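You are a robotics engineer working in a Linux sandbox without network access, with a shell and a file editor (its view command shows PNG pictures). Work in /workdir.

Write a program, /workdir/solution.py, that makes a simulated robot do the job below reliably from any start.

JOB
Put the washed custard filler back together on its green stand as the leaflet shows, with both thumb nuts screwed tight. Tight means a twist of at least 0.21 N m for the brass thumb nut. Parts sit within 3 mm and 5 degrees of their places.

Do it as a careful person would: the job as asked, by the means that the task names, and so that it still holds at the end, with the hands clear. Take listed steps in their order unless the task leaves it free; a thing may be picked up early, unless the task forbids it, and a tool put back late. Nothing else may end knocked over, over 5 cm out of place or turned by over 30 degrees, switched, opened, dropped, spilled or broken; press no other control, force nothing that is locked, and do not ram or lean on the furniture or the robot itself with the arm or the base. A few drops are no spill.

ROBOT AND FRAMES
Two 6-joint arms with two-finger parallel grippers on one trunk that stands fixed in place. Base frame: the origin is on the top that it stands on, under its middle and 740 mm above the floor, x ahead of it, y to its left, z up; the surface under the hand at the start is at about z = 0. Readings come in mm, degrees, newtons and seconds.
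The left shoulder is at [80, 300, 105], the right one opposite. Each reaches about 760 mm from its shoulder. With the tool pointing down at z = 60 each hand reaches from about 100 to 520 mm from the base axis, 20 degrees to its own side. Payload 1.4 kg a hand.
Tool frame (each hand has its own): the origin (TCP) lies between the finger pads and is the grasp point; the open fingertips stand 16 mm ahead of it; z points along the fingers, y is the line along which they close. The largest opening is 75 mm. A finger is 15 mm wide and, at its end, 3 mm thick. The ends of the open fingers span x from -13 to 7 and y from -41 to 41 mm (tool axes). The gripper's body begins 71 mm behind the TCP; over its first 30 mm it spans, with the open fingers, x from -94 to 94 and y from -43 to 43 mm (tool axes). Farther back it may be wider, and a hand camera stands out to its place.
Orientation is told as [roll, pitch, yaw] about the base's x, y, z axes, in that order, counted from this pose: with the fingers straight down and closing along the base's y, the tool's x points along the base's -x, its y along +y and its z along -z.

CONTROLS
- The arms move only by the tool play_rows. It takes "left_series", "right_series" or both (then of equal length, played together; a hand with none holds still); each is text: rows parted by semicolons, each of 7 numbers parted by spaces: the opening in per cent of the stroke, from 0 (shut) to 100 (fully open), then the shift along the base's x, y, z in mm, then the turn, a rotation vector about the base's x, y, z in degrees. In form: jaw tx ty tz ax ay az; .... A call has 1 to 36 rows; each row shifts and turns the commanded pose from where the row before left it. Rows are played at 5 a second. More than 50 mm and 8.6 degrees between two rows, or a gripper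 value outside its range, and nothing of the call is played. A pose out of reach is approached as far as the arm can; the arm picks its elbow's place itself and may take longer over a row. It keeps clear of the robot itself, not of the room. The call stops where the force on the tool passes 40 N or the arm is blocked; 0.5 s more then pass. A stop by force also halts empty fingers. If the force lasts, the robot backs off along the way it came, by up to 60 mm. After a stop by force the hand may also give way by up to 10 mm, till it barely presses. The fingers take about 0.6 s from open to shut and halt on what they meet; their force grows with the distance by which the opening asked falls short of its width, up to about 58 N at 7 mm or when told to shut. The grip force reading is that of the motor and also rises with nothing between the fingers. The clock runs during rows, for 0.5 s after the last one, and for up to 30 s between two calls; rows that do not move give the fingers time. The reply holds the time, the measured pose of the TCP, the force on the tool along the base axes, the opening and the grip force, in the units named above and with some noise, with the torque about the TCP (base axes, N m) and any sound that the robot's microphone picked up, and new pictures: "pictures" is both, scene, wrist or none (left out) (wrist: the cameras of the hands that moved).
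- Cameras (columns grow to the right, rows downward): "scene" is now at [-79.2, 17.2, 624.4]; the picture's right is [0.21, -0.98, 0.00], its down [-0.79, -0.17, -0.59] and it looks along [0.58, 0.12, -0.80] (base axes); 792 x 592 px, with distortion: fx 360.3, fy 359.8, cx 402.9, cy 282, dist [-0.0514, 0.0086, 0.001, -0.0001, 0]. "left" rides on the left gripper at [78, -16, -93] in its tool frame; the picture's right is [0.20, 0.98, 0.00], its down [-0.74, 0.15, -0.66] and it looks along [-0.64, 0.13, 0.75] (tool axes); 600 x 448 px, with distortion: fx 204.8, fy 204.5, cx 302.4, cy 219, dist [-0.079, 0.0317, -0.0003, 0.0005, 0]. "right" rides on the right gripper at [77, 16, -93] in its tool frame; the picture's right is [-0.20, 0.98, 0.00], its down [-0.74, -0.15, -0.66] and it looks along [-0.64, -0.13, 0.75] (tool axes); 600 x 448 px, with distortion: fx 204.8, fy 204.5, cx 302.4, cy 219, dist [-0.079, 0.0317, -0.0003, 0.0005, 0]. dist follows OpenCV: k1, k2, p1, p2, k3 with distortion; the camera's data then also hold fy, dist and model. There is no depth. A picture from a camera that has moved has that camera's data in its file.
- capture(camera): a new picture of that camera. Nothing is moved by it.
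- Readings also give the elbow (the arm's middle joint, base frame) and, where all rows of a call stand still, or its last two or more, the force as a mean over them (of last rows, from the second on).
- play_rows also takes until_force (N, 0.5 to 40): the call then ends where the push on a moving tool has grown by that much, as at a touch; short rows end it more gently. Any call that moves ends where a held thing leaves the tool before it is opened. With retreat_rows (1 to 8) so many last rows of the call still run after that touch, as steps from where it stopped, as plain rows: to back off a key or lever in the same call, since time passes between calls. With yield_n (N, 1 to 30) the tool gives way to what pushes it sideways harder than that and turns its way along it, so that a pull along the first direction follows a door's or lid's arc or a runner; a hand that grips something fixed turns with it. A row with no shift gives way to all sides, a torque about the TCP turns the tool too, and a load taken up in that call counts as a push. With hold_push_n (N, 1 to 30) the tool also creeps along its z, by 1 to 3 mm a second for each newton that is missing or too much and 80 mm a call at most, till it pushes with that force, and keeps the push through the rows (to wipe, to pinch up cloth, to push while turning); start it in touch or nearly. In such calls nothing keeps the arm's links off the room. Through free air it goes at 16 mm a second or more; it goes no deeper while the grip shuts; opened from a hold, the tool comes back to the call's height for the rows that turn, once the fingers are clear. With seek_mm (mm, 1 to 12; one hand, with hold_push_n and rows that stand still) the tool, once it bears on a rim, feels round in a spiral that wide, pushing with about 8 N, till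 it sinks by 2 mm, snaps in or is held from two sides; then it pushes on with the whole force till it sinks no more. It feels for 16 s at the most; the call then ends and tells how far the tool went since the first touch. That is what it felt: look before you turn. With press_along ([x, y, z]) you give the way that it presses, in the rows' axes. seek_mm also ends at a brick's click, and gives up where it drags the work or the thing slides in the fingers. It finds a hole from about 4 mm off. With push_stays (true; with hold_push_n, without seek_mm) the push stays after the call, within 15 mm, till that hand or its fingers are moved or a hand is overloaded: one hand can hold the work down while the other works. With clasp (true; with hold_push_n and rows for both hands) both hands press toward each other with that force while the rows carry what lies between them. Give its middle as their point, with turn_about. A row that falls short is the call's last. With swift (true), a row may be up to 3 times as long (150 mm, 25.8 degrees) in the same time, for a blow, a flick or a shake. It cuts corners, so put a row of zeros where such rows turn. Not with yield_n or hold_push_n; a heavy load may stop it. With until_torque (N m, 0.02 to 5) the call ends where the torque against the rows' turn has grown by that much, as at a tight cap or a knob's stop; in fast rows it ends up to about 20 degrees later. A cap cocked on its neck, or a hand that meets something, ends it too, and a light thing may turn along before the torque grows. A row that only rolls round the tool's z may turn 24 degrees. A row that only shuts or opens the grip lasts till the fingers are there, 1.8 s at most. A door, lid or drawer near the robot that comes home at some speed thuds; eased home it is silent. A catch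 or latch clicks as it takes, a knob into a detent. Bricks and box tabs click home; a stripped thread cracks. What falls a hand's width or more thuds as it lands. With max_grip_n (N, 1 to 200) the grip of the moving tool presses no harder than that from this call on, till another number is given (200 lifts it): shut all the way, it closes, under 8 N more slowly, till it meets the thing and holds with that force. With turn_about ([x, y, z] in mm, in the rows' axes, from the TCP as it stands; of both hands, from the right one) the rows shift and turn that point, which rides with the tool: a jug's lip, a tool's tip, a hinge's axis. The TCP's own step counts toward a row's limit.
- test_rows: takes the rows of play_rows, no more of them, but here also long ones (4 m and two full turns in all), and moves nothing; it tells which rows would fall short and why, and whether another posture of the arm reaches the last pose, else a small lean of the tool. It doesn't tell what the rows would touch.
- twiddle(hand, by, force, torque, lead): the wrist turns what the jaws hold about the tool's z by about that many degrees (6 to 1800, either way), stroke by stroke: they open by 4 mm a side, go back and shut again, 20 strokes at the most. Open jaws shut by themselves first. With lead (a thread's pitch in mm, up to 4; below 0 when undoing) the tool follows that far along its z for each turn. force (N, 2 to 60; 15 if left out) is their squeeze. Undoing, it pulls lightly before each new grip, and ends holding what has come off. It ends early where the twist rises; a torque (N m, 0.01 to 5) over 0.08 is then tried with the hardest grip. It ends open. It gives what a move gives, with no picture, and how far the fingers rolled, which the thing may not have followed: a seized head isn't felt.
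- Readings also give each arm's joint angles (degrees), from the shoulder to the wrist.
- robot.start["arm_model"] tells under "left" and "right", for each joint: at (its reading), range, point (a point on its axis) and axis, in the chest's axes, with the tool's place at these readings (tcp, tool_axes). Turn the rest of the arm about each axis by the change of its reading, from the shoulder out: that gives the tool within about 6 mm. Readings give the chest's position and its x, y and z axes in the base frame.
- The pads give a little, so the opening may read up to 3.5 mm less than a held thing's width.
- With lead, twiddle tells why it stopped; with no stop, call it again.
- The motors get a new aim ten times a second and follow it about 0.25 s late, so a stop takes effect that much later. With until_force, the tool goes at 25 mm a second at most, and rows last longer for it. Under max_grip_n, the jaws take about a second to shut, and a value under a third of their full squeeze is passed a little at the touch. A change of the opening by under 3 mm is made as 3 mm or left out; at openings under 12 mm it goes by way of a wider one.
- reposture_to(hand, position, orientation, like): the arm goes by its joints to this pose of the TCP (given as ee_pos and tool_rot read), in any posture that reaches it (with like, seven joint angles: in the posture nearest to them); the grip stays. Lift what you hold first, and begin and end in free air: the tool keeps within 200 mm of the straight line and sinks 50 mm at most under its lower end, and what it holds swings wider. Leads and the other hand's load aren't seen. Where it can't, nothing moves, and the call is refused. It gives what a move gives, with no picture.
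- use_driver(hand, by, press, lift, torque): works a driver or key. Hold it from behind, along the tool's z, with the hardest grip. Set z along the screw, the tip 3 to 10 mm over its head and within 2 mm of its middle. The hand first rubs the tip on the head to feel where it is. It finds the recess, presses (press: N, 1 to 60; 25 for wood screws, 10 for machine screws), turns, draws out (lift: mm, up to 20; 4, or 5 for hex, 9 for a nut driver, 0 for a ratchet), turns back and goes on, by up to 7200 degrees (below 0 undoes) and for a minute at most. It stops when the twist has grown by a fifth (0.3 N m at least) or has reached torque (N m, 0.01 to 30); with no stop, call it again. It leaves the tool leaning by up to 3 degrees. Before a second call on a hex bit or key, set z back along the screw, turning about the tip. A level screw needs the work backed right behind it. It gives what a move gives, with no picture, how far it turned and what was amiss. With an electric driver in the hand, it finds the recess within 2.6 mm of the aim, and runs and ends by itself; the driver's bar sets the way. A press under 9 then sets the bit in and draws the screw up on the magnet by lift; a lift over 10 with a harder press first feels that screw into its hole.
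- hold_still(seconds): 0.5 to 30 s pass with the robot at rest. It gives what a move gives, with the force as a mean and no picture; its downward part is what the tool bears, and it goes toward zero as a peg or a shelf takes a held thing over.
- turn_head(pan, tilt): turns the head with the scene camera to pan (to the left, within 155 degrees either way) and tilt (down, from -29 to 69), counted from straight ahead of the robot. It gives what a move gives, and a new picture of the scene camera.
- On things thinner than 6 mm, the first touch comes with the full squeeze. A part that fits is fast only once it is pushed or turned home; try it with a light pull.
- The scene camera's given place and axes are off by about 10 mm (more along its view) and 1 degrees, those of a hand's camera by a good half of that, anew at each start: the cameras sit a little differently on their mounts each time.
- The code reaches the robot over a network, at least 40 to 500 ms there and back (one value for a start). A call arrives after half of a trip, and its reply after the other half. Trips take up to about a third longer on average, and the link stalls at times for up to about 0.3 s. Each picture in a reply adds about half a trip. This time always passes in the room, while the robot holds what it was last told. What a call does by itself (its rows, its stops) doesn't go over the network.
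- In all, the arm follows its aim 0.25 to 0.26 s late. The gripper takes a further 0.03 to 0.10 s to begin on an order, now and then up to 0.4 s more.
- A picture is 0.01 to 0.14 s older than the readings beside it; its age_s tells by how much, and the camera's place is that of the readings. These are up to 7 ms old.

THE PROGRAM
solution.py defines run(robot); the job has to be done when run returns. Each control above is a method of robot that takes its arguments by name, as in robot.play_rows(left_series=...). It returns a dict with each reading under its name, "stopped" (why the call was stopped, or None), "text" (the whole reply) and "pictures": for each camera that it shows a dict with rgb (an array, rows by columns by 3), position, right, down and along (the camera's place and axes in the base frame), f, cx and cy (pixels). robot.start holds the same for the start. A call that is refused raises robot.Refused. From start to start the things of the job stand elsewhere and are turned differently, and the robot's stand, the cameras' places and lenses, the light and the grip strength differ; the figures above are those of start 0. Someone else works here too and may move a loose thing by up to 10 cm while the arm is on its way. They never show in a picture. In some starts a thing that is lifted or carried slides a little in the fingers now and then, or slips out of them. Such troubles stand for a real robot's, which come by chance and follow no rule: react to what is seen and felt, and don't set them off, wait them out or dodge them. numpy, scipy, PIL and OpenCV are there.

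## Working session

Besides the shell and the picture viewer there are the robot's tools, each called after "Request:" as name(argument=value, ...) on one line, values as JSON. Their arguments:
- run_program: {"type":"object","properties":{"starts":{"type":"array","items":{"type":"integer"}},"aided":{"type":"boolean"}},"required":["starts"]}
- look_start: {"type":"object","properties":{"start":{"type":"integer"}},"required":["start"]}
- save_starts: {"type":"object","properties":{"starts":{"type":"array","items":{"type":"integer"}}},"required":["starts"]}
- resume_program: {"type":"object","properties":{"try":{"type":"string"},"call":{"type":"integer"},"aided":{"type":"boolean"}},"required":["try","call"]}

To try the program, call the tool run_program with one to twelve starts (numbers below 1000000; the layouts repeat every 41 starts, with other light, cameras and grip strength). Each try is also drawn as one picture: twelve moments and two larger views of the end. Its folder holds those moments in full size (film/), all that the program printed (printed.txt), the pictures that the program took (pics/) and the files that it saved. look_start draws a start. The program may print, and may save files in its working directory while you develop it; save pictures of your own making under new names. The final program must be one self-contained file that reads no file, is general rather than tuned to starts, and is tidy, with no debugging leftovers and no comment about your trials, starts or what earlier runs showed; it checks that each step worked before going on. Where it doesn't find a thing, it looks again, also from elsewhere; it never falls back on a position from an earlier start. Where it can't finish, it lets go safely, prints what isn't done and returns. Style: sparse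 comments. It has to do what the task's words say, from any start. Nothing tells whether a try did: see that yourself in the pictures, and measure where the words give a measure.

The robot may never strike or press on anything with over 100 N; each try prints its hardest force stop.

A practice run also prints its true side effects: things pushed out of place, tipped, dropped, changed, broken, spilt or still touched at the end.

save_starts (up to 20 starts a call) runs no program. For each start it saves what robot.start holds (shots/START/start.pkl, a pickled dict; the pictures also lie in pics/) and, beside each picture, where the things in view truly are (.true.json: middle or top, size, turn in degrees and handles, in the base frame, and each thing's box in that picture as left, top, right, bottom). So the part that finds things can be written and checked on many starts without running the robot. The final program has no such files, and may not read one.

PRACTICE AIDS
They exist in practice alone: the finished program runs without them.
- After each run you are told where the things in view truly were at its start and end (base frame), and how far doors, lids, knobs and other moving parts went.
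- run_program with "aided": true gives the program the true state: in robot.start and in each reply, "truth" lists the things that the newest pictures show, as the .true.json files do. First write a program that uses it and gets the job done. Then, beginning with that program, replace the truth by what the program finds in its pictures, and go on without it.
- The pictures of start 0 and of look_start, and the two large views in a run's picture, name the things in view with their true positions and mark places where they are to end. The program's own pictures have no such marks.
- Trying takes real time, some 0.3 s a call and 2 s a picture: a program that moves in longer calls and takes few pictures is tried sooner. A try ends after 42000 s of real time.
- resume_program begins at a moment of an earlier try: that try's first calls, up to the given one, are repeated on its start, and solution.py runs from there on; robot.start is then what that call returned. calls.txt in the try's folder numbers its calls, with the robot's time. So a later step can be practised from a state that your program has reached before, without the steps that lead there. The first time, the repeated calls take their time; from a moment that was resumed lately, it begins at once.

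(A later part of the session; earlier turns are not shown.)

```bash
cd /workdir && cat src/p1_geo.py src/p2_shapes.py
```

```text
"""Puts the custard filler together on its stand.

Parts are found by fitting their outlines to the pictures. The stand doubles as the gauge by
which the errors of arms and cameras are learned. Units are mm and degrees throughout.
"""
from functools import lru_cache
from itertools import product

import cv2
import numpy as np
from scipy.spatial import ConvexHull
from scipy.spatial.transform import Rotation

RNG = np.random.default_rng(0)
UP = np.array([0., 0., 1.])


# ---------------------------------------------------------------- poses

def pose(p=(0, 0, 0), R=np.eye(3)):
    M = np.eye(4)
    M[:3, :3], M[:3, 3] = R, p
    return M


def inverse(M):
    return pose(-M[:3, :3].T @ M[:3, 3], M[:3, :3].T)


def apply(M, X):
    return np.asarray(X, float) @ M[:3, :3].T + M[:3, 3]


def about(axis, angle):
    c, s = np.cos(np.radians(angle)), np.sin(np.radians(angle))
    i, j = (axis + 1) % 3, (axis + 2) % 3
    R = np.eye(3)
    R[i, i], R[i, j], R[j, i], R[j, j] = c, -s, s, c
    return R


def turn(vector):
    return Rotation.from_rotvec(vector, degrees=True).as_matrix()


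def nudge(M, d):
    """M shifted by d[:3] and turned by d[3:] about its own origin, in the outer axes."""
    return pose(M[:3, 3] + d[:3], turn(d[3:]) @ M[:3, :3])


def offset(A, B):
    """The d for which nudge(B, d) is A."""
    spin = Rotation.from_matrix(A[:3, :3] @ B[:3, :3].T).as_rotvec(degrees=True)
    return np.r_[A[:3, 3] - B[:3, 3], spin]


def shifted(M, d):
    return pose(M[:3, 3] + d, M[:3, :3])


def heading(v):
    return np.degrees(np.arctan2(v[1], v[0]))


def lean(M):
    return np.degrees(np.arccos(np.clip(M[2, 2], -1, 1)))


def length(v):
    return np.linalg.norm(v, axis=-1)


def spread(*sigmas):
    return np.diag(np.square(np.array(sigmas, float)))


# ---------------------------------------------------------------- kinematics

SIDES = {'left': 1, 'right': -1}
FLIP = np.diag([-1., 1., -1.])
TCP = np.array([-44, 0, -166.3])
FOREARM = np.array([245., 0., 60.])
Q_MIN = np.array([-143., -80., 24., -80., 8., -112.])
Q_MAX = np.array([168., 112., 168., 84., 172., 112.])


def links(side, q):
    """Poses of upper arm, forearm, wrist and tool."""
    R = about(2, -side * q[0])
    upper = pose([60, 300 * side, 105] + 20 * R[:, 0], R @ about(1, q[1]))
    fore = pose(apply(upper, 264 * UP), R @ about(1, q[1] + q[2] - 90))
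    wrist = pose(apply(fore, FOREARM), R @ about(1, q[1] + q[2] + q[3] - 180))
    R = wrist[:3, :3] @ about(0, side * (q[4] - 90)) @ about(2, side * q[5])
    return upper, fore, wrist, pose(apply(wrist, -74 * UP) + R @ TCP, R @ FLIP)


def forward(side, q):
    return links(side, q)[3]


def joints(side, M):
    """Joint angles for tool poses (..., 4, 4); NaN beyond the arm's length."""
    R = M[..., :3, :3] @ FLIP
    w = M[..., :3, 3] - R @ TCP - [60, 300 * side, 105]
    swing = np.arctan2(w[..., 1], w[..., 0])
    c, s = np.cos(swing)[..., None], np.sin(swing)[..., None]
    outward, across = c * R[..., 0, :] + s * R[..., 1, :], c * R[..., 1, :] - s * R[..., 0, :]
    pitch = np.arctan2(outward[..., 2], R[..., 2, 2])
    x = np.hypot(w[..., 0], w[..., 1]) - 20 + 74 * np.sin(pitch)
    z = w[..., 2] + 74 * np.cos(pitch)
    fore = length(FOREARM)
    k = (x * x + z * z - 264 ** 2 - fore ** 2) / (2 * 264 * fore)
    bend = np.arccos(np.where(abs(k) < 1, k, np.nan))
    shoulder = np.arctan2(x, z) - np.arctan2(fore * np.sin(bend), 264 + fore * np.cos(bend))
    elbow = bend + np.arctan2(FOREARM[2], FOREARM[0])
    return np.degrees(np.stack([
        -side * swing, shoulder, elbow, pitch + np.pi - shoulder - elbow,
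        np.pi / 2 - side * np.arcsin(np.clip(across[..., 2], -1, 1)),
        side * np.arctan2(across[..., 0], across[..., 1])], -1))


def leeway(q):
    return np.nan_to_num(np.minimum(q - Q_MIN, Q_MAX - q).min(-1), nan=-90)


# ---------------------------------------------------------------- shapes

def ring(r, z, y=0):
    a = np.linspace(0, 2 * np.pi, int(np.clip(2 * r, 10, 32)), endpoint=False)
    return np.c_[r * np.cos(a), y + r * np.sin(a), z + 0 * a, -np.sin(a), np.cos(a), 0 * a]


def line(a, b, step=7):
    a, d = np.array(a, float), np.subtract(b, a)
    n = int(np.clip(length(d) / step, 1, 40))
    return np.c_[a + np.outer((np.arange(n) + .5) / n, d), np.tile(d / length(d), (n, 1))]


def border(half_x, half_y, z, corner=3):
    x, y = half_x - corner, half_y - corner
    return [line([s * half_x, -y, z], [s * half_x, y, z]) for s in (-1, 1)] + \
           [line([-x, s * half_y, z], [x, s * half_y, z], 4) for s in (-1, 1)]


def box(xs, ys, zs):
    return np.array(list(product(xs, ys, zs)), float)


def turned(profile, y=0):
    return [(*a, *b, y) for a, b in zip(profile, profile[1:]) if b[1] > a[1]]


def skin(corners, step):
    """Points spread over the convex hull of the corners."""
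    points = []
    for a, b, c in corners[ConvexHull(corners).simplices]:
        n = int(length(np.array([a - b, b - c, c - a])).max() / step * 2) + 1
        i, j = np.triu_indices(n + 1)
        points.append(a + np.outer(i, b - a) / n + np.outer(n - j, c - a) / n)
    points = np.vstack(points)
    first = np.unique(np.round(points / step), axis=0, return_index=True)[1]
    return np.vstack([corners, points[first]])


class Shape:
    """Upright cones (r0, z0, r1, z1, y) and convex hulls, with the edges that a camera sees."""

    def __init__(self, cones=(), hulls=(), edges=(), colour=None, painted=None, clear=False, step=8):
        self.cones = np.array(cones, float).reshape(-1, 5)
        self.planes = [np.unique(ConvexHull(h).equations.round(6), axis=0) for h in hulls]
        self.edges = np.vstack([np.zeros((0, 6)), *edges])
        self.colour, self.painted, self.clear = colour, painted or self, clear
        rims = [np.vstack([ring(r0, z0, y), ring(r1, z1, y)])[:, :3] for r0, z0, r1, z1, y in cones]
        self.pieces, self.step = [*rims, *hulls], step
        self.corners = np.vstack(self.pieces)
        self.low, self.high = self.corners.min(0), self.corners.max(0)
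        self.centre, self.radius = (self.low + self.high) / 2, length(self.high - self.low) / 2
        self.probes = RNG.uniform(self.low - 9, self.high + 9, (260, 3))

    @lru_cache(maxsize=None)
    def surface(self):
        return np.vstack([skin(piece, self.step) for piece in self.pieces])

    def gap(self, X):
        gaps = [(X @ p[:, :3].T + p[:, 3]).max(1) for p in self.planes]
        for r0, z0, r1, z1, y in self.cones:
            out = np.hypot(X[:, 0], X[:, 1] - y) - np.interp(X[:, 2], (z0, z1), (r0, r1))
            over = np.maximum(z0 - X[:, 2], X[:, 2] - z1)
            gaps.append(np.where((out > 0) & (over > 0), np.hypot(out, over), np.maximum(out, over)))
        return np.min(gaps, 0)

    def hides(self, X, eye, margin=-.15):
        D = eye - X + 1e-7
        hit = np.zeros(len(X), bool)
        for p in self.planes:
            rate = D @ p[:, :3].T
            t = (margin - X @ p[:, :3].T - p[:, 3]) / rate
            hit |= np.where(rate < 0, t, 0).max(1).clip(0) < np.where(rate > 0, t, 1).min(1).clip(None, 1)
        if len(self.cones):
            r0, z0, r1, z1, y = self.cones.T[:, :, None]
            ends = (z0 - margin - X[:, 2]) / D[:, 2], (z1 + margin - X[:, 2]) / D[:, 2]
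            near, far = np.minimum(*ends).clip(0), np.maximum(*ends).clip(None, 1)
            slope, x, y = (r1 - r0) / (z1 - z0), X[:, 0], X[:, 1] - y
            r, dr = r0 + margin + slope * (X[:, 2] - z0), slope * D[:, 2]
            a, b = D[:, 0] ** 2 + D[:, 1] ** 2 - dr ** 2, x * D[:, 0] + y * D[:, 1] - r * dr
            t = np.array([near, far, np.clip(-b / a.clip(1e-9), near, far)])
            hit |= ((near < far) & (((a * t + 2 * b) * t).min(0) + x * x + y * y < r * r)).any(0)
        return hit

    def outline(self, eye):
        """Points and directions of the edges and silhouettes that can be seen from eye."""
        curves = [self.edges]
        for r0, z0, r1, z1, y in self.cones:
            e = eye - [0, y, 0]
            c = (r0 + (r1 - r0) * (e[2] - z0) / (z1 - z0)) / np.hypot(*e[:2])
            if abs(c) < .9 and z1 - z0 > 3:
                for a in np.arctan2(e[1], e[0]) + np.arccos(c) * np.array([-1, 1]):
                    d = np.array([np.cos(a), np.sin(a), 0])
                    curves.append(line(d * r0 + [0, y, z0], d * r1 + [0, y, z1], 3))
        curves = np.vstack(curves)
        return curves if self.clear else curves[~self.hides(curves[:, :3], eye)]


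def lathe(profile, rings=(), **more):
    return Shape(turned(profile), edges=[ring(*p) for p in rings], **more)


def strip(half_x, half_y, height, holes, colour, corner=3):
    edges = border(half_x, half_y, height, corner) + [ring(r, height, y) for r, y in holes]
    if height > 5:
        edges += border(half_x, half_y, 0, corner)
    return Shape(hulls=[box((-half_x, half_x), (-half_y, half_y), (0, height))], edges=edges, colour=colour)


STATIONS, STUDS = (-76, 0, 76), (-122, 122)
SHELF, STUD_TOP = 80, 168
FOOT = box((-55, 55), (-140, 140), (0, 8))
STAND = Shape(
    [c for y in STUDS for c in turned([(9, 8), (9, 66), (4, 66), (4, 167), (3, STUD_TOP)], y)],
    [FOOT, box((-27, 27), (-136, 136), (66, SHELF))],
    border(55, 140, 0, 14) + border(55, 140, 8, 14) + border(27, 136, 66) + border(27, 136, SHELF)
    + [ring(11.5, SHELF, y) for y in STATIONS] + [ring(3, STUD_TOP, y) for y in STUDS],
    'green', Shape(hulls=[FOOT]))
STUD_HOLES = [(4.3, y) for y in STUDS]
PISTON_HEAD = [(15.5, 0), (15.5, 10), (8, 10), (8, 37), (21, 37), (21, 45)]
SHAPES = {
    'gasket': strip(26, 136, 4, [(11.5, y) for y in STATIONS] + STUD_HOLES, 'blue'),
    'plate': strip(26, 136, 6, [(16.5, y) for y in STATIONS] + STUD_HOLES, 'steel'),
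    'bar': strip(14, 100, 18, [(5, y) for y in STATIONS], 'walnut', 8),
    'nozzle': lathe([(4, 0), (11, 14), (11, 33), (16, 33), (16, 51)],
                    [(16, 51), (16, 51), (5.5, 51), (5.5, 51), (5.5, 51)], colour='white'),
    'valve': lathe([(3, 0), (5, 5), (5, 25), (9, 25), (9, 35)], [(9, 25), (8.6, 35)], colour='red'),
    'barrel': lathe([(21.5, 0), (21.5, 62)], [(21.5, 0), (21.5, 62), (17.5, 62)], colour='amber'),
    'nut': lathe([(14, 0), (14, 17)], [(14, 0), (14, 17), (4, 17)], colour='brass'),
    'piston': lathe(PISTON_HEAD + [(8, 45), (8, 70), (4, 70), (4, 84), (2, 87)],
                    [(15.5, 0), (21, 37), (21, 45), (8, 45)], colour='black', painted=lathe(PISTON_HEAD)),
    'rack': strip(55.5, 100, 49, [], 'beech'),
}

# Each row: which finger (0 is the body), then both ends of an edge of the right gripper.
GRIPPER_EDGES = np.array([
    (-1, 8.3, -1.0, 9.7, 8.2, -4.3, -8.7), (-1, 7.7, -5.2, -12.4, 6.7, -23.5, -53.1),
    (-1, -7.7, 0.8, 10.5, -51.1, -2.1, -36.6), (-1, 3.7, -0.1, 15.1, -4.7, -0.1, 14.9),
    (1, 1.5, 0, 14.4, -12.6, 0.1, 4.6), (1, -17.4, 0.2, -1.7, -50.1, 2.5, -36.6),
    (1, 8.3, 2.5, 9.4, 7.9, 6.6, -12.6), (1, 6.9, 8.1, -15.5, 3.6, 27.3, -54.3),
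    (1, 6.3, 25.2, -55.8, 6.4, 25.2, -62.3), (-1, 6.6, -22.5, -57, 7.3, -21.7, -70.4),
    (0, -10.2, 4.1, -66.7, -12.2, 27.8, -66.2), (0, -7.2, -41.4, -82.9, -7.2, -41.5, -86.9),
    (0, -8.1, 36, -81.4, -9.8, 36.4, -84.9)])
# Sections of a finger: z, its x range, its thickness.
FINGER = [(15.5, (-6, 6), 2.5), (9, (-10, 8.3), 3), (-11, (-26, 8.3), 7), (-55, (-68, 8), 27), (-72, (-90, 8), 27)]
PAD = np.array([0., 0., 9.])
MOUNTS = {1: pose([76.5, -16.4, -94.4], turn([-34.36, -27.94, 74.7])),
          -1: pose([77.9, 15.8, -94.0], turn([-29.5, -36.23, 96.82]))}


@lru_cache(maxsize=None)
def fingers(opening):
    sections = [[box(xs, (s * opening / 2, s * (opening / 2 + thick)), [z]) for z, xs, thick in FINGER]
                for s in (-1, 1)]
    return Shape(hulls=[np.vstack(part) for f in sections for part in (f[:3], f[2:])], step=7)


@lru_cache(maxsize=None)
def palm(side):
    barrel = np.vstack([ring(30, -90)[::3, :3], ring(30, -190)[::3, :3]]) - [44, 0, 0]
    return Shape(hulls=[box((-94, 8), (-43, 43), (-90, -66)), barrel], step=10)


@lru_cache(maxsize=None)
def camera(side):
    body = apply(MOUNTS[side], box((-15, 15), (-15, 15), (-28, 2)))
    return Shape(hulls=[body, np.vstack([body[0::2] / 2 + body.mean(0) / 2, box([-16], (-8, 8), (-150, -100))])])


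def gripper_edges(side, opening):
    shift = np.outer(GRIPPER_EDGES[:, 0], [0, opening / 2, 0])
    ends = [(GRIPPER_EDGES[:, k:k + 3] + shift) * [1, -side, 1] for k in (1, 4)]
    return Shape(hulls=[np.vstack(ends)], edges=[line(a, b, 2.5) for a, b in zip(*ends)], clear=True)


LINKS = [Shape(hulls=[box((-34, 34), (-36, 36), (-30, 230)), box((-42, 42), (-48, 48), (190, 305))], step=22),
         Shape(hulls=[box((-35, 75), (-45, 45), (-35, 98)), box((60, 275), (-32, 32), (28, 92))], step=22),
         Shape(hulls=[box((-36, 36), (-36, 36), (-105, 30))], step=16)]
PEDESTAL = Shape([(44, 0, 44, 130, 0)], [box((-38, 38), (-102, 102), (0, 12))])
MAST = Shape([(46, 0, 46, 25, 0)], [np.vstack([box((-25, 25), (-25, 25), [0]), box((-130, -60), (-30, 30), [560])])])
RAILS = [box((-125, 100), (y - 10, y + 10), (0, 16)) for y in (-38, 38)]
SHAPES['rails'] = Shape(hulls=RAILS, colour='beech', edges=[
    line([-125, y, 16], [100, y, 16]) for y in (-48, -28, 28, 48)] + [
    line([x, y - 9, 16], [x, y + 9, 16], 3) for x in (-125, 100) for y in (-38, 38)])
SHAPES['leaflet'] = Shape(
    hulls=[np.vstack([box((0, 190), (-212, 212), [0]), box((152, 162), (-212, 212), [264])])], clear=True,
    edges=[line([x, -208, z], [x, 208, z]) for x, z in ((0, 0), (152, 264))]
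    + [line([0, y, 0], [152, y, 264]) for y in (-212, 212)])
WALL = Shape(hulls=[box((-500, 500), (0, 60), (0, 700))])
DOT = Shape(hulls=[box((-1, 1), (-1, 1), (-1, 1))])
```

```bash
cd /workdir && cat src/p3_vision.py src/p4_rig.py
```

```text
# ---------------------------------------------------------------- vision

# log red/green, log blue/green and log brightness against the table: middle, then half width.
COLOURS = {
    'green': ((-.47, -.15, -1.15), (.26, .17, .8)), 'blue': ((-.6, .58, -.7), (.35, .33, .8)),
    'red': ((1.15, -.25, -1.5), (.6, .35, 1.)), 'walnut': ((.43, -.42, -1.1), (.15, .2, .6)),
    'beech': ((.26, -.39, -.55), (.11, .15, .55)), 'brass': ((.38, -.85, -1.15), (.28, .4, .85)),
    'amber': ((.2, -.48, -.45), (.15, .38, .55)), 'steel': ((.05, -.11, -.55), (.07, .075, .45)),
    'black': ((0, 0, -2.3), (.25, .25, 1.05)),
}


def blur(image, sigma):
    return cv2.GaussianBlur(image, (0, 0), sigma)


def sample(image, u):
    u = u.astype(np.float32)
    return cv2.remap(image, u[..., 0], u[..., 1], cv2.INTER_LINEAR, borderMode=cv2.BORDER_REPLICATE)


class View:
    """A picture, the camera's pose, and the bodies (shape, pose) that may hide things in it."""

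    def __init__(self, picture, M, bodies=()):
        self.pose, self.bodies = M, list(bodies)
        self.focal = np.array([picture['f'], picture['fy']])
        self.middle = np.array([picture['cx'], picture['cy']])
        self.lens = np.array(picture['dist'], float)
        self.image = blur(np.asarray(picture['rgb'])[..., :3].astype(np.float32), .6)
        self.maps = {}

    def project(self, X):
        c = apply(inverse(self.pose), X)
        p = c[..., :2] / c[..., 2:].clip(1e-3)
        x, y = p[..., 0], p[..., 1]
        r = np.minimum(x * x + y * y, 5)
        k1, k2, p1, p2, k3 = self.lens
        g = 1 + r * (k1 + r * (k2 + r * k3))
        bent = x * g + 2 * p1 * x * y + p2 * (r + 2 * x * x), y * g + p1 * (r + 2 * y * y) + 2 * p2 * x * y
        return np.stack(bent, -1) * self.focal + self.middle

    def frames(self, X, border=5):
        u = self.project(X)
        return ((u > border) & (u < np.array(self.image.shape[1::-1]) - 1 - border)).all(-1)

    def shows(self, X):
        ok = self.frames(X)
        for shape, M in self.bodies:
            if ok.any():
                local = inverse(M)
                ok[ok] = ~shape.hides(apply(local, X[ok]), apply(local, self.pose[:3, 3]), .6)
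        return ok

    def normals(self, X, D):
        u = self.project(X)
        t = self.project(X + .05 * D) - u
        return u, t[:, ::-1] * [1, -1] / (length(t)[:, None] + 1e-9)

    def cached(self, key, make):
        if key not in self.maps:
            self.maps[key] = make()
        return self.maps[key]

    def tones(self):
        L = np.log(self.image + 6)
        some = L[::4, ::4].reshape(-1, 3)
        bright = some[(np.ptp(some, axis=1) < .25) & (some[:, 1] >= np.percentile(some[:, 1], 60))]
        L -= np.median(bright if len(bright) > 50 else some, 0)
        return np.dstack([L[..., 0] - L[..., 1], L[..., 2] - L[..., 1], L[..., 1]])

    def likeness(self, colour):
        tones = self.cached('tones', self.tones)
        if colour == 'white':
            small = np.uint8(self.image[::3, ::3, 1].clip(0, 255))
            around = cv2.resize(cv2.medianBlur(small, 25), tones.shape[1::-1])
            brighter = np.log((self.image[..., 1] + 6) / (around + 6.))
            return np.float32((brighter / .12).clip(0, 1) * (length(tones[..., :2]) < .1))
        middle, width = np.float32(COLOURS[colour])
        return 1 / (1 + np.square((tones - middle) / width).sum(2) ** 3)

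    def tint(self, colour, sigma):
        return self.cached((colour, sigma), lambda: blur(self.cached(colour, lambda: self.likeness(colour)), sigma))

    def directions(self):
        """Edge direction as a doubled angle, of length near 1 on a clear edge."""
        L = np.log(self.image + 25)
        gx, gy = cv2.Sobel(L, -1, 1, 0) / 8, cv2.Sobel(L, -1, 0, 1) / 8
        xx, yy, xy = (gx * gx).sum(2), (gy * gy).sum(2), (gx * gy).sum(2)
        return np.dstack([xx - yy, 2 * xy]) / (xx + yy + .02 ** 2)[..., None]

    def grain(self, sigma):
        return self.cached(sigma, lambda: blur(self.cached('directions', self.directions), sigma))

    def nearest_edges(self, u, n, reach):
        """Signed distance along n to the edge nearest each pixel u, and a weight for it."""
        t = np.arange(-reach - 1, reach + 1.01, .5)
        across = u[:, None] + t[:, None] * n[:, None]
        along = (n[:, ::-1] * [1, -1])[:, None]
        profile = sum(sample(self.image, across + k * along) for k in (-1, 0, 1)) / 3
        slope = length(profile[:, 2:] - profile[:, :-2])
        a, b, c = slope[:, :-2], slope[:, 1:-1], slope[:, 2:]
        at = t[2:-2] + .25 * (a - c) / np.minimum(a - 2 * b + c, -1e-6)
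        weight = ((b >= a) & (b > c)) * b * b / (b * b + 60)
        best = np.arange(len(u)), (weight * np.exp(-(t[2:-2] / reach) ** 2)).argmax(1)
        return np.where(weight[best] > 0, at[best], 0), weight[best]


def visible_edges(view, shape, M):
    curves = shape.outline(apply(inverse(M), view.pose[:3, 3]))
    X, D = apply(M, curves[:, :3]), curves[:, 3:] @ M[:3, :3].T
    seen = view.shows(X)
    return X[seen], D[seen], seen.mean() if len(seen) else 0.


def colour_probes(view, shape, M):
    """Points that should show the shape's colour, and points around them that should not."""
    eye, P = apply(inverse(M), view.pose[:3, 3]), shape.painted.probes
    inside = shape.painted.hides(2 * P - eye, eye)
    usable = view.shows(apply(M, P))
    if shape.painted is not shape:
        usable &= ~shape.hides(P + 25 * (eye - P) / length(eye - P)[:, None], eye)
    return apply(M, P[usable & inside]), apply(M, P[usable & ~inside])


def rate(view, shape, M, nudges=np.zeros((1, 6)), sigma=.5):
    """For each nudge of M: how well the edges match, how well the colour does, and the share in sight."""
    turns = turn(nudges[:, 3:]).transpose(0, 2, 1)

    def pixels(X):
        return view.project((X - M[:3, 3]) @ turns + M[:3, 3] + nudges[:, None, :3])

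    X, D, share = visible_edges(view, shape, M)
    edge, colour = np.zeros((2, len(nudges)))
    if len(X) < 6:
        return edge, colour, 0.
    skip = len(X) // 160 + 1 if len(nudges) > 1 else 1
    X, n = X[::skip], view.normals(X[::skip], D[::skip])[1]
    doubled = np.c_[n[:, 0] ** 2 - n[:, 1] ** 2, 2 * n[:, 0] * n[:, 1]]
    edge = (sample(view.grain(sigma), pixels(X)) * doubled).sum(2).mean(1)
    if shape.colour:
        for points, sign in zip(colour_probes(view, shape, M), (1, -.6)):
            if len(points):
                colour += sign * sample(view.tint(shape.colour, sigma), pixels(points)).mean(1)
    return edge, colour, share


def search(views, shape, M, cov, count=400, rounds=4):
    """The best matching pose near M, by narrowing rounds of random tries."""
    start, loose = M, np.linalg.inv(cov)
    scale = max(view.focal[0] / length(view.pose[:3, 3] - M[:3, 3]) for view in views)
    for _ in range(rounds):
        blurred = scale * (np.sqrt(np.trace(cov[:3, :3])) + np.radians(np.sqrt(cov[5, 5])) * shape.radius / 2) / 5
        sigma = min((.5, 1, 2, 4), key=lambda s: abs(np.log(s / blurred)))
        nudges = RNG.multivariate_normal(np.zeros(6), cov, count)
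        nudges[0] = 0
        away = nudges + offset(M, start)
        score, total = -.002 * (away @ loose * away).sum(1), 0.
        rated = [rate(view, shape, M, nudges, sigma) for view in views]
        total = sum(share for _, _, share in rated) + 1e-6
        score += sum((edge + .6 * colour) * share for edge, colour, share in rated) / total
        best = nudges[np.argsort(-score)[:max(6, count // 40)]]
        M, cov = nudge(M, (best[0] + best.mean(0)) / 2), np.cov(best.T) + cov / 12
    return M


def fit(views, shape, M, prior, cov, reaches=(4, 3, 2, 2)):
    """Refines M on the edges, given a prior pose; also returns what the pictures alone tell of it."""
    loose, known = np.linalg.inv(cov), np.zeros((6, 6))
    for reach in reaches:
        rows = [np.zeros((0, 8))]
        for view in views:
            X, D, _ = visible_edges(view, shape, M)
            if len(X):
                u, n = view.normals(X, D)
                slope = np.stack([((view.project(X + .01 * e) - u) * n).sum(1) for e in np.eye(3)], 1) / .01
                rows.append(np.c_[slope, np.radians(np.cross(X - M[:3, 3], slope)),
                                  np.transpose(view.nearest_edges(u, n, reach))])
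        rows = np.vstack(rows)
        J, miss, weight = rows[:, :6], rows[:, 6], rows[:, 7]
        d = np.zeros(6)
        for width in reach * np.array([1, .5, .3, .25, .25]):
            w = weight / (1 + ((miss - J @ d) / width) ** 2) / .8 ** 2
            known = J.T @ (J * w[:, None])
            d = np.linalg.solve(known + loose, J.T @ (w * miss) + loose @ offset(prior, M))
        M = nudge(M, d)
    return M, known


def quality(views, shape, M):
    """Edge match, colour match, and the greatest share in sight."""
    rated = np.array([[*np.ravel(r[:2]), r[2]] for r in (rate(view, shape, M) for view in views)])
    weight = rated[:, 2] ** 2 + 1e-9
    return (*(weight @ rated[:, :2] / weight.sum()), rated[:, 2].max())


def locate(views, shape, M, cov, **effort):
    return fit(views, shape, search(views, shape, M, cov, **effort), M, cov)[0]


def patches(view, colour, height, size, count):
    """Places (x, y, yaw) where an oblong of this colour and size may lie at this height."""
    cell = 2 if colour == 'white' else 4
    x, y = np.mgrid[-60:760:cell, -700:860:cell].astype(float)
    grid = np.dstack([x, y, 0 * x + height])
    long = size[1] > 60
    yaws, heat = np.arange(0, 180, 6) if long else np.zeros(1), []
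    if colour == 'white':
        tones = sample(view.cached('tones', view.tones), view.project(grid))
        bright, bore = (cv2.morphologyEx(tones[..., 2], kind, cv2.getStructuringElement(cv2.MORPH_ELLIPSE, (n, n)))
                        for kind, n in ((cv2.MORPH_TOPHAT, 23), (cv2.MORPH_BLACKHAT, 9)))
        pale = blur(np.float32((length(tones[..., :2]) < .12) & (tones[..., 2] > -1)), 4) ** 3
        heat = [(blur(bright.clip(0, .4), 4) + blur(bore.clip(0, .5), 1.5)) * pale * view.frames(grid)]
    else:
        top = np.float32(sample(view.tint(colour, 1), view.project(grid)) * view.frames(grid))
        n = int(np.hypot(*size) / 2 / cell) + 4
        square = np.dstack([*np.mgrid[-n:n + 1, -n:n + 1] * cell, np.zeros((2 * n + 1,) * 2)])
        for yaw in yaws:
            out = (abs(square @ about(2, yaw))[..., :2] - np.divide(size, 2)).max(2)
            core, rim = out <= 0, (out > 3) & (out < 15)
            heat.append(cv2.filter2D(top, -1, np.float32(core / core.sum() - .8 * rim / rim.sum())))
    best, heat = np.argmax(heat, 0), np.float32(np.max(heat, 0))
    peaks = (heat >= cv2.dilate(heat, np.ones((9, 9)))) & (heat > .1)
    if not long:
        peaks[peaks] = view.shows(grid[peaks])
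    order = np.argsort(-heat[peaks])[:count]
    return np.c_[x[peaks], y[peaks], yaws[best[peaks]]][order]


# ---------------------------------------------------------------- calibration

class Calibration:
    """Kalman filter over each arm's joint offsets, their drift, backlash, camera mount and base, over the
    scene camera's mount, and over the stand's pose."""

    SCENE, STAND = slice(60, 66), slice(66, 72)
    DRIFT = np.array([.04, .12, .12, .12, .06, .06])

    def __init__(self):
        arm = [1.2, 1.2, 1.2, 3, 3, 3, *self.DRIFT, .06, .03, .03, .03, .04, .04,
               5, 3.5, 5.5, .5, .5, .5, 8, 8, 5, .8, .8, .1]
        self.P = spread(*arm, *arm, 10, 10, 15, 1.2, 1.2, 1.2, 40, 40, .1, .03, .03, 8)
        self.x = np.zeros(72)
        for side in SIDES.values():
            self.x[self.block(side, 2)] = .2, .06, .06, .06, .1, .1
        self.origin = pose()

    @staticmethod
    def block(side, k):
        start = 15 * (1 - side) + 6 * k
        return slice(start, start + 6)

    def error(self, side, pull, x=None):
        fixed, drift, backlash = ((self.x if x is None else x)[self.block(side, k)] for k in range(3))
        return fixed + drift - backlash * pull

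    def mount(self, side, x=None):
        return nudge(MOUNTS[side], (self.x if x is None else x)[self.block(side, 3)])

    def base(self, side, x=None):
        foot = pose([60, 300 * side, 0])
        return nudge(foot, (self.x if x is None else x)[self.block(side, 4)]) @ inverse(foot)

    def stand(self, x=None):
        return nudge(self.origin, (self.x if x is None else x)[self.STAND])

    def moved(self, side, degrees):
        keep, block = np.exp(-degrees / 60), self.block(side, 1)
        self.x[block] *= keep
        self.P[block] *= keep
        self.P[:, block] *= keep
        self.P[block, block] += spread(*self.DRIFT) * (1 - keep ** 2)

    def loosen(self, shift, spin):
        self.P[self.STAND, self.STAND] += spread(shift, shift, 0, 0, 0, spin)

    def linearise(self, model, x):
        M = model(x)
        return M, np.transpose([offset(model(x + .01 * e), M) / .01 for e in np.eye(len(x))])

    def measure(self, view, shape, eye, thing, least=.45):
        """Fits the shape, whose pose is thing(x), in a view from eye(x), and learns from it."""
        view.pose = eye(self.x)

        def model(x):
            return view.pose @ inverse(eye(x)) @ thing(x)

        expected, H = self.linearise(model, self.x)
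        floor = spread(.1, .1, .1, .04, .04, .04)
        cov = H @ self.P @ H.T + floor
        wide = np.trace(cov[:3, :3]) > 3 ** 2
        for effort in (1, 3) if wide else (0, 1):
            M = search([view], shape, expected, cov * (1.5 if wide else 9), 900 * effort, 6) if effort else expected
            M, known = fit([view], shape, M, expected, 9 * cov, (4, 3, 2, 2) if effort else (3, 2, 2))
            edge, _, share = quality([view], shape, M)
            miss = offset(M, expected)
            if edge > least and share > .12 and miss @ np.linalg.solve(9 * cov, miss) < 12:
                break
        else:
            return False
        noise = np.linalg.inv(known + np.linalg.inv(9 * cov)) + floor
        x = self.x
        for _ in range(3 if wide else 1):
            predicted, H = self.linearise(model, x) if x is not self.x else (expected, H)
            gain = self.P @ H.T @ np.linalg.inv(H @ self.P @ H.T + noise)
            x = self.x + gain @ (offset(M, predicted) + H @ (x - self.x))
        self.x, self.P = x, self.P - gain @ H @ self.P
        self.P = (self.P + self.P.T) / 2
        view.pose = eye(self.x)
        return True


# ---------------------------------------------------------------- arms

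class Trouble(Exception):
    pass


class Arm:
    """Moves in joint space and feeds forward the sag and friction that it learns per joint."""

    SLACK = np.array([.35, 1.05, 1.25, .9, .65, .85])

    def __init__(self, robot, name, calibration):
        self.robot, self.name, self.side, self.calibration = robot, name, SIDES[name], calibration
        self.lag = np.c_[np.zeros(6), self.SLACK]
        self.lag_cov = np.array([spread(.6, .2 * slack) for slack in self.SLACK])
        self.jaw, self.held, self.grip, self.taken = 75., None, None, None
        self.read(robot.start)
        self.aim = self.q.copy()

    def read(self, reply):
        self.reply = reply
        R = Rotation.from_euler('xyz', reply[self.name + '_tool_rot'], degrees=True).as_matrix()
        self.q = joints(self.side, pose(reply[self.name + '_ee_pos'], R @ FLIP))
        self.opening = reply[self.name + '_opening']
        self.force = np.array(reply[self.name + '_ft_force'])
        self.moment = np.array(reply[self.name + '_moment'])

    def pull(self):
        return np.clip((self.aim - self.q - self.lag[:, 0]) / self.lag[:, 1], -1, 1)

    def angles(self):
        return self.q + self.calibration.error(self.side, self.pull())

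    def tool(self):
        return self.reach(self.angles())

    def reach(self, q):
        return self.calibration.base(self.side) @ forward(self.side, q)

    def solve(self, M):
        return joints(self.side, inverse(self.calibration.base(self.side)) @ M)

    def hand(self, M, opening):
        return [(fingers(round(opening)), M), (palm(self.side), M), (camera(self.side), M)]

    def bodies(self, q=None, opening=None):
        *frames, M = self.calibration.base(self.side) @ links(self.side, self.angles() if q is None else q)
        return self.hand(M, self.opening if opening is None else opening) + list(zip(LINKS, frames))

    def play(self, aims=(), still=0, jaws=None, picture=False, **options):
        """Sends joint aims as rows; tells whether they all ran."""
        rows, before, start = [], self.aim, self.q
        aims = [*aims, *[aims[-1] if len(aims) else self.aim] * still]
        for aim, jaw in zip(aims, [self.jaw] * len(aims) if jaws is None else jaws):
            d = offset(forward(self.side, aim), forward(self.side, before))
            n = int(max(length(d[:3]) / 44, length(d[3:]) / 7.8)) + 1
            between = [forward(self.side, q) for q in np.linspace(before, aim, n + 1)]
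            rows += [np.r_[jaw / .75, offset(b, a)] for a, b in zip(between, between[1:])]
            before, self.jaw = aim, jaw
        self.aim, ran = before, True
        while rows and ran:
            text = ';'.join(' '.join(f'{v:.4f}' for v in row) for row in rows[:36])
            rows = rows[36:]
            self.read(self.robot.play_rows(**{self.name + '_series': text}, **options,
                                           pictures='wrist' if picture and not rows else 'none'))
            ran = not self.reply['stopped'] and not any('out of reach' in key for key in self.reply)
        if not ran:
            self.aim = self.q.copy()
        self.calibration.moved(self.side, abs(self.q - start).max())
        self.lag_cov[:, 0, 0] += min(abs(self.q - start).max() / 60, .5) ** 2 * np.array([.1, 1, 1, .6, .3, .1])
        return ran

    def aims(self, path):
        """Aims that make the joints follow a path of true angles, and the way each goes last."""
        path = np.asarray(path)
        steps = np.diff(np.vstack([self.angles(), path]), axis=0)
        ways = np.sign(steps) * (abs(steps) > .012)
        for k in range(1, len(ways)):
            ways[k] = np.where(ways[k], ways[k], ways[k - 1])
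        return path - self.calibration.error(self.side, ways) + self.lag[:, 0] + self.lag[:, 1] * ways, ways[-1]

    def follow(self, path, still=1, **options):
        """Follows a path through free air and learns from where the joints come to rest."""
        aims, ways = self.aims(path)
        travel = abs(np.diff(np.vstack([self.angles(), path]), axis=0)).sum(0)
        if not self.play(aims, still, **options):
            return False
        for j in np.flatnonzero((travel > .5) & (ways != 0)):
            h, P = np.array([1, ways[j]]), self.lag_cov[j]
            gain = P @ h / (h @ P @ h + .13 ** 2)
            self.lag[j] += gain * (self.aim[j] - self.q[j] - h @ self.lag[j])
            self.lag_cov[j] = P - np.outer(gain, h @ P) + spread(.04, .02)
        self.lag[:, 1] = self.lag[:, 1].clip(.4 * self.SLACK, 2 * self.SLACK)
        return True

    def straight(self, A, B, step):
        d = offset(B, A)
        n = int(max(length(d[:3]), 3 * length(d[3:])) / step) + 1
        path = self.solve(np.array([nudge(A, d * k) for k in np.linspace(0, 1, n + 1)[1:]]))
        if leeway(path).min() < -3:
            raise Trouble('a straight move is out of reach')
        return path

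    def swing(self, stops):
        """A path through joint-space stops that starts and ends gently."""
        stops = np.array(stops)
        cost = [max(*abs(b - a) / 6, length(offset(forward(self.side, b), forward(self.side, a))[:3]) / 32, 1e-3)
                for a, b in zip(stops, stops[1:])]
        along = np.r_[0, np.cumsum(cost)]
        t = np.linspace(0, 1, int(1.3 * along[-1]) + 4)[1:]
        t = (.35 * t + .65 * t * t * (3 - 2 * t)) * along[-1]
        return np.transpose([np.interp(t, along, column) for column in stops.T])

    def run_up(self, M):
        """Joint angles from which every joint comes onto M the way that it goes on downwards."""
        goal = self.solve(M)
        down = self.solve(shifted(M, -5 * UP)) - goal
        return goal - np.where(abs(down) > .05, np.sign(down), 1) * np.maximum(abs(down), .7), goal

    def settle(self, M, tolerance, point=(0, 0, 8), tries=4, picture=False):
        """Brings the tool to M, coming from above, till the given points of it are near enough."""
        point = np.atleast_2d(point)
        for _ in range(tries):
            start, goal = self.run_up(M)
            if not leeway(goal) > -3:
                raise Trouble('a place is out of reach')
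            back = np.linspace(self.angles(), start, int(abs(start - self.angles()).max() / 1.5) + 3)[1:]
            self.follow([*back, *np.linspace(start, goal, 6)], picture=picture)
            miss = apply(self.tool(), point) - apply(M, point)
            if length(miss[:, :2]).max() < tolerance and abs(miss[:, 2]).max() < 1 + tolerance:
                return True
        return False

    def set_jaw(self, opening, force=200, picture=False):
        self.jaw = opening
        self.play(still=3, max_grip_n=force, picture=picture)

    def picture(self):
        if self.name not in self.reply.get('pictures', {}):
            self.play(still=1, picture=True)
        return self.reply['pictures'][self.name]

    def eye(self):
        """The camera's present pose as a function of the calibration."""
        q, pull, known = self.q, self.pull(), self.calibration
        side = self.side
        return lambda x: known.base(side, x) @ forward(side, q + known.error(side, pull, x)) @ known.mount(side, x)
```

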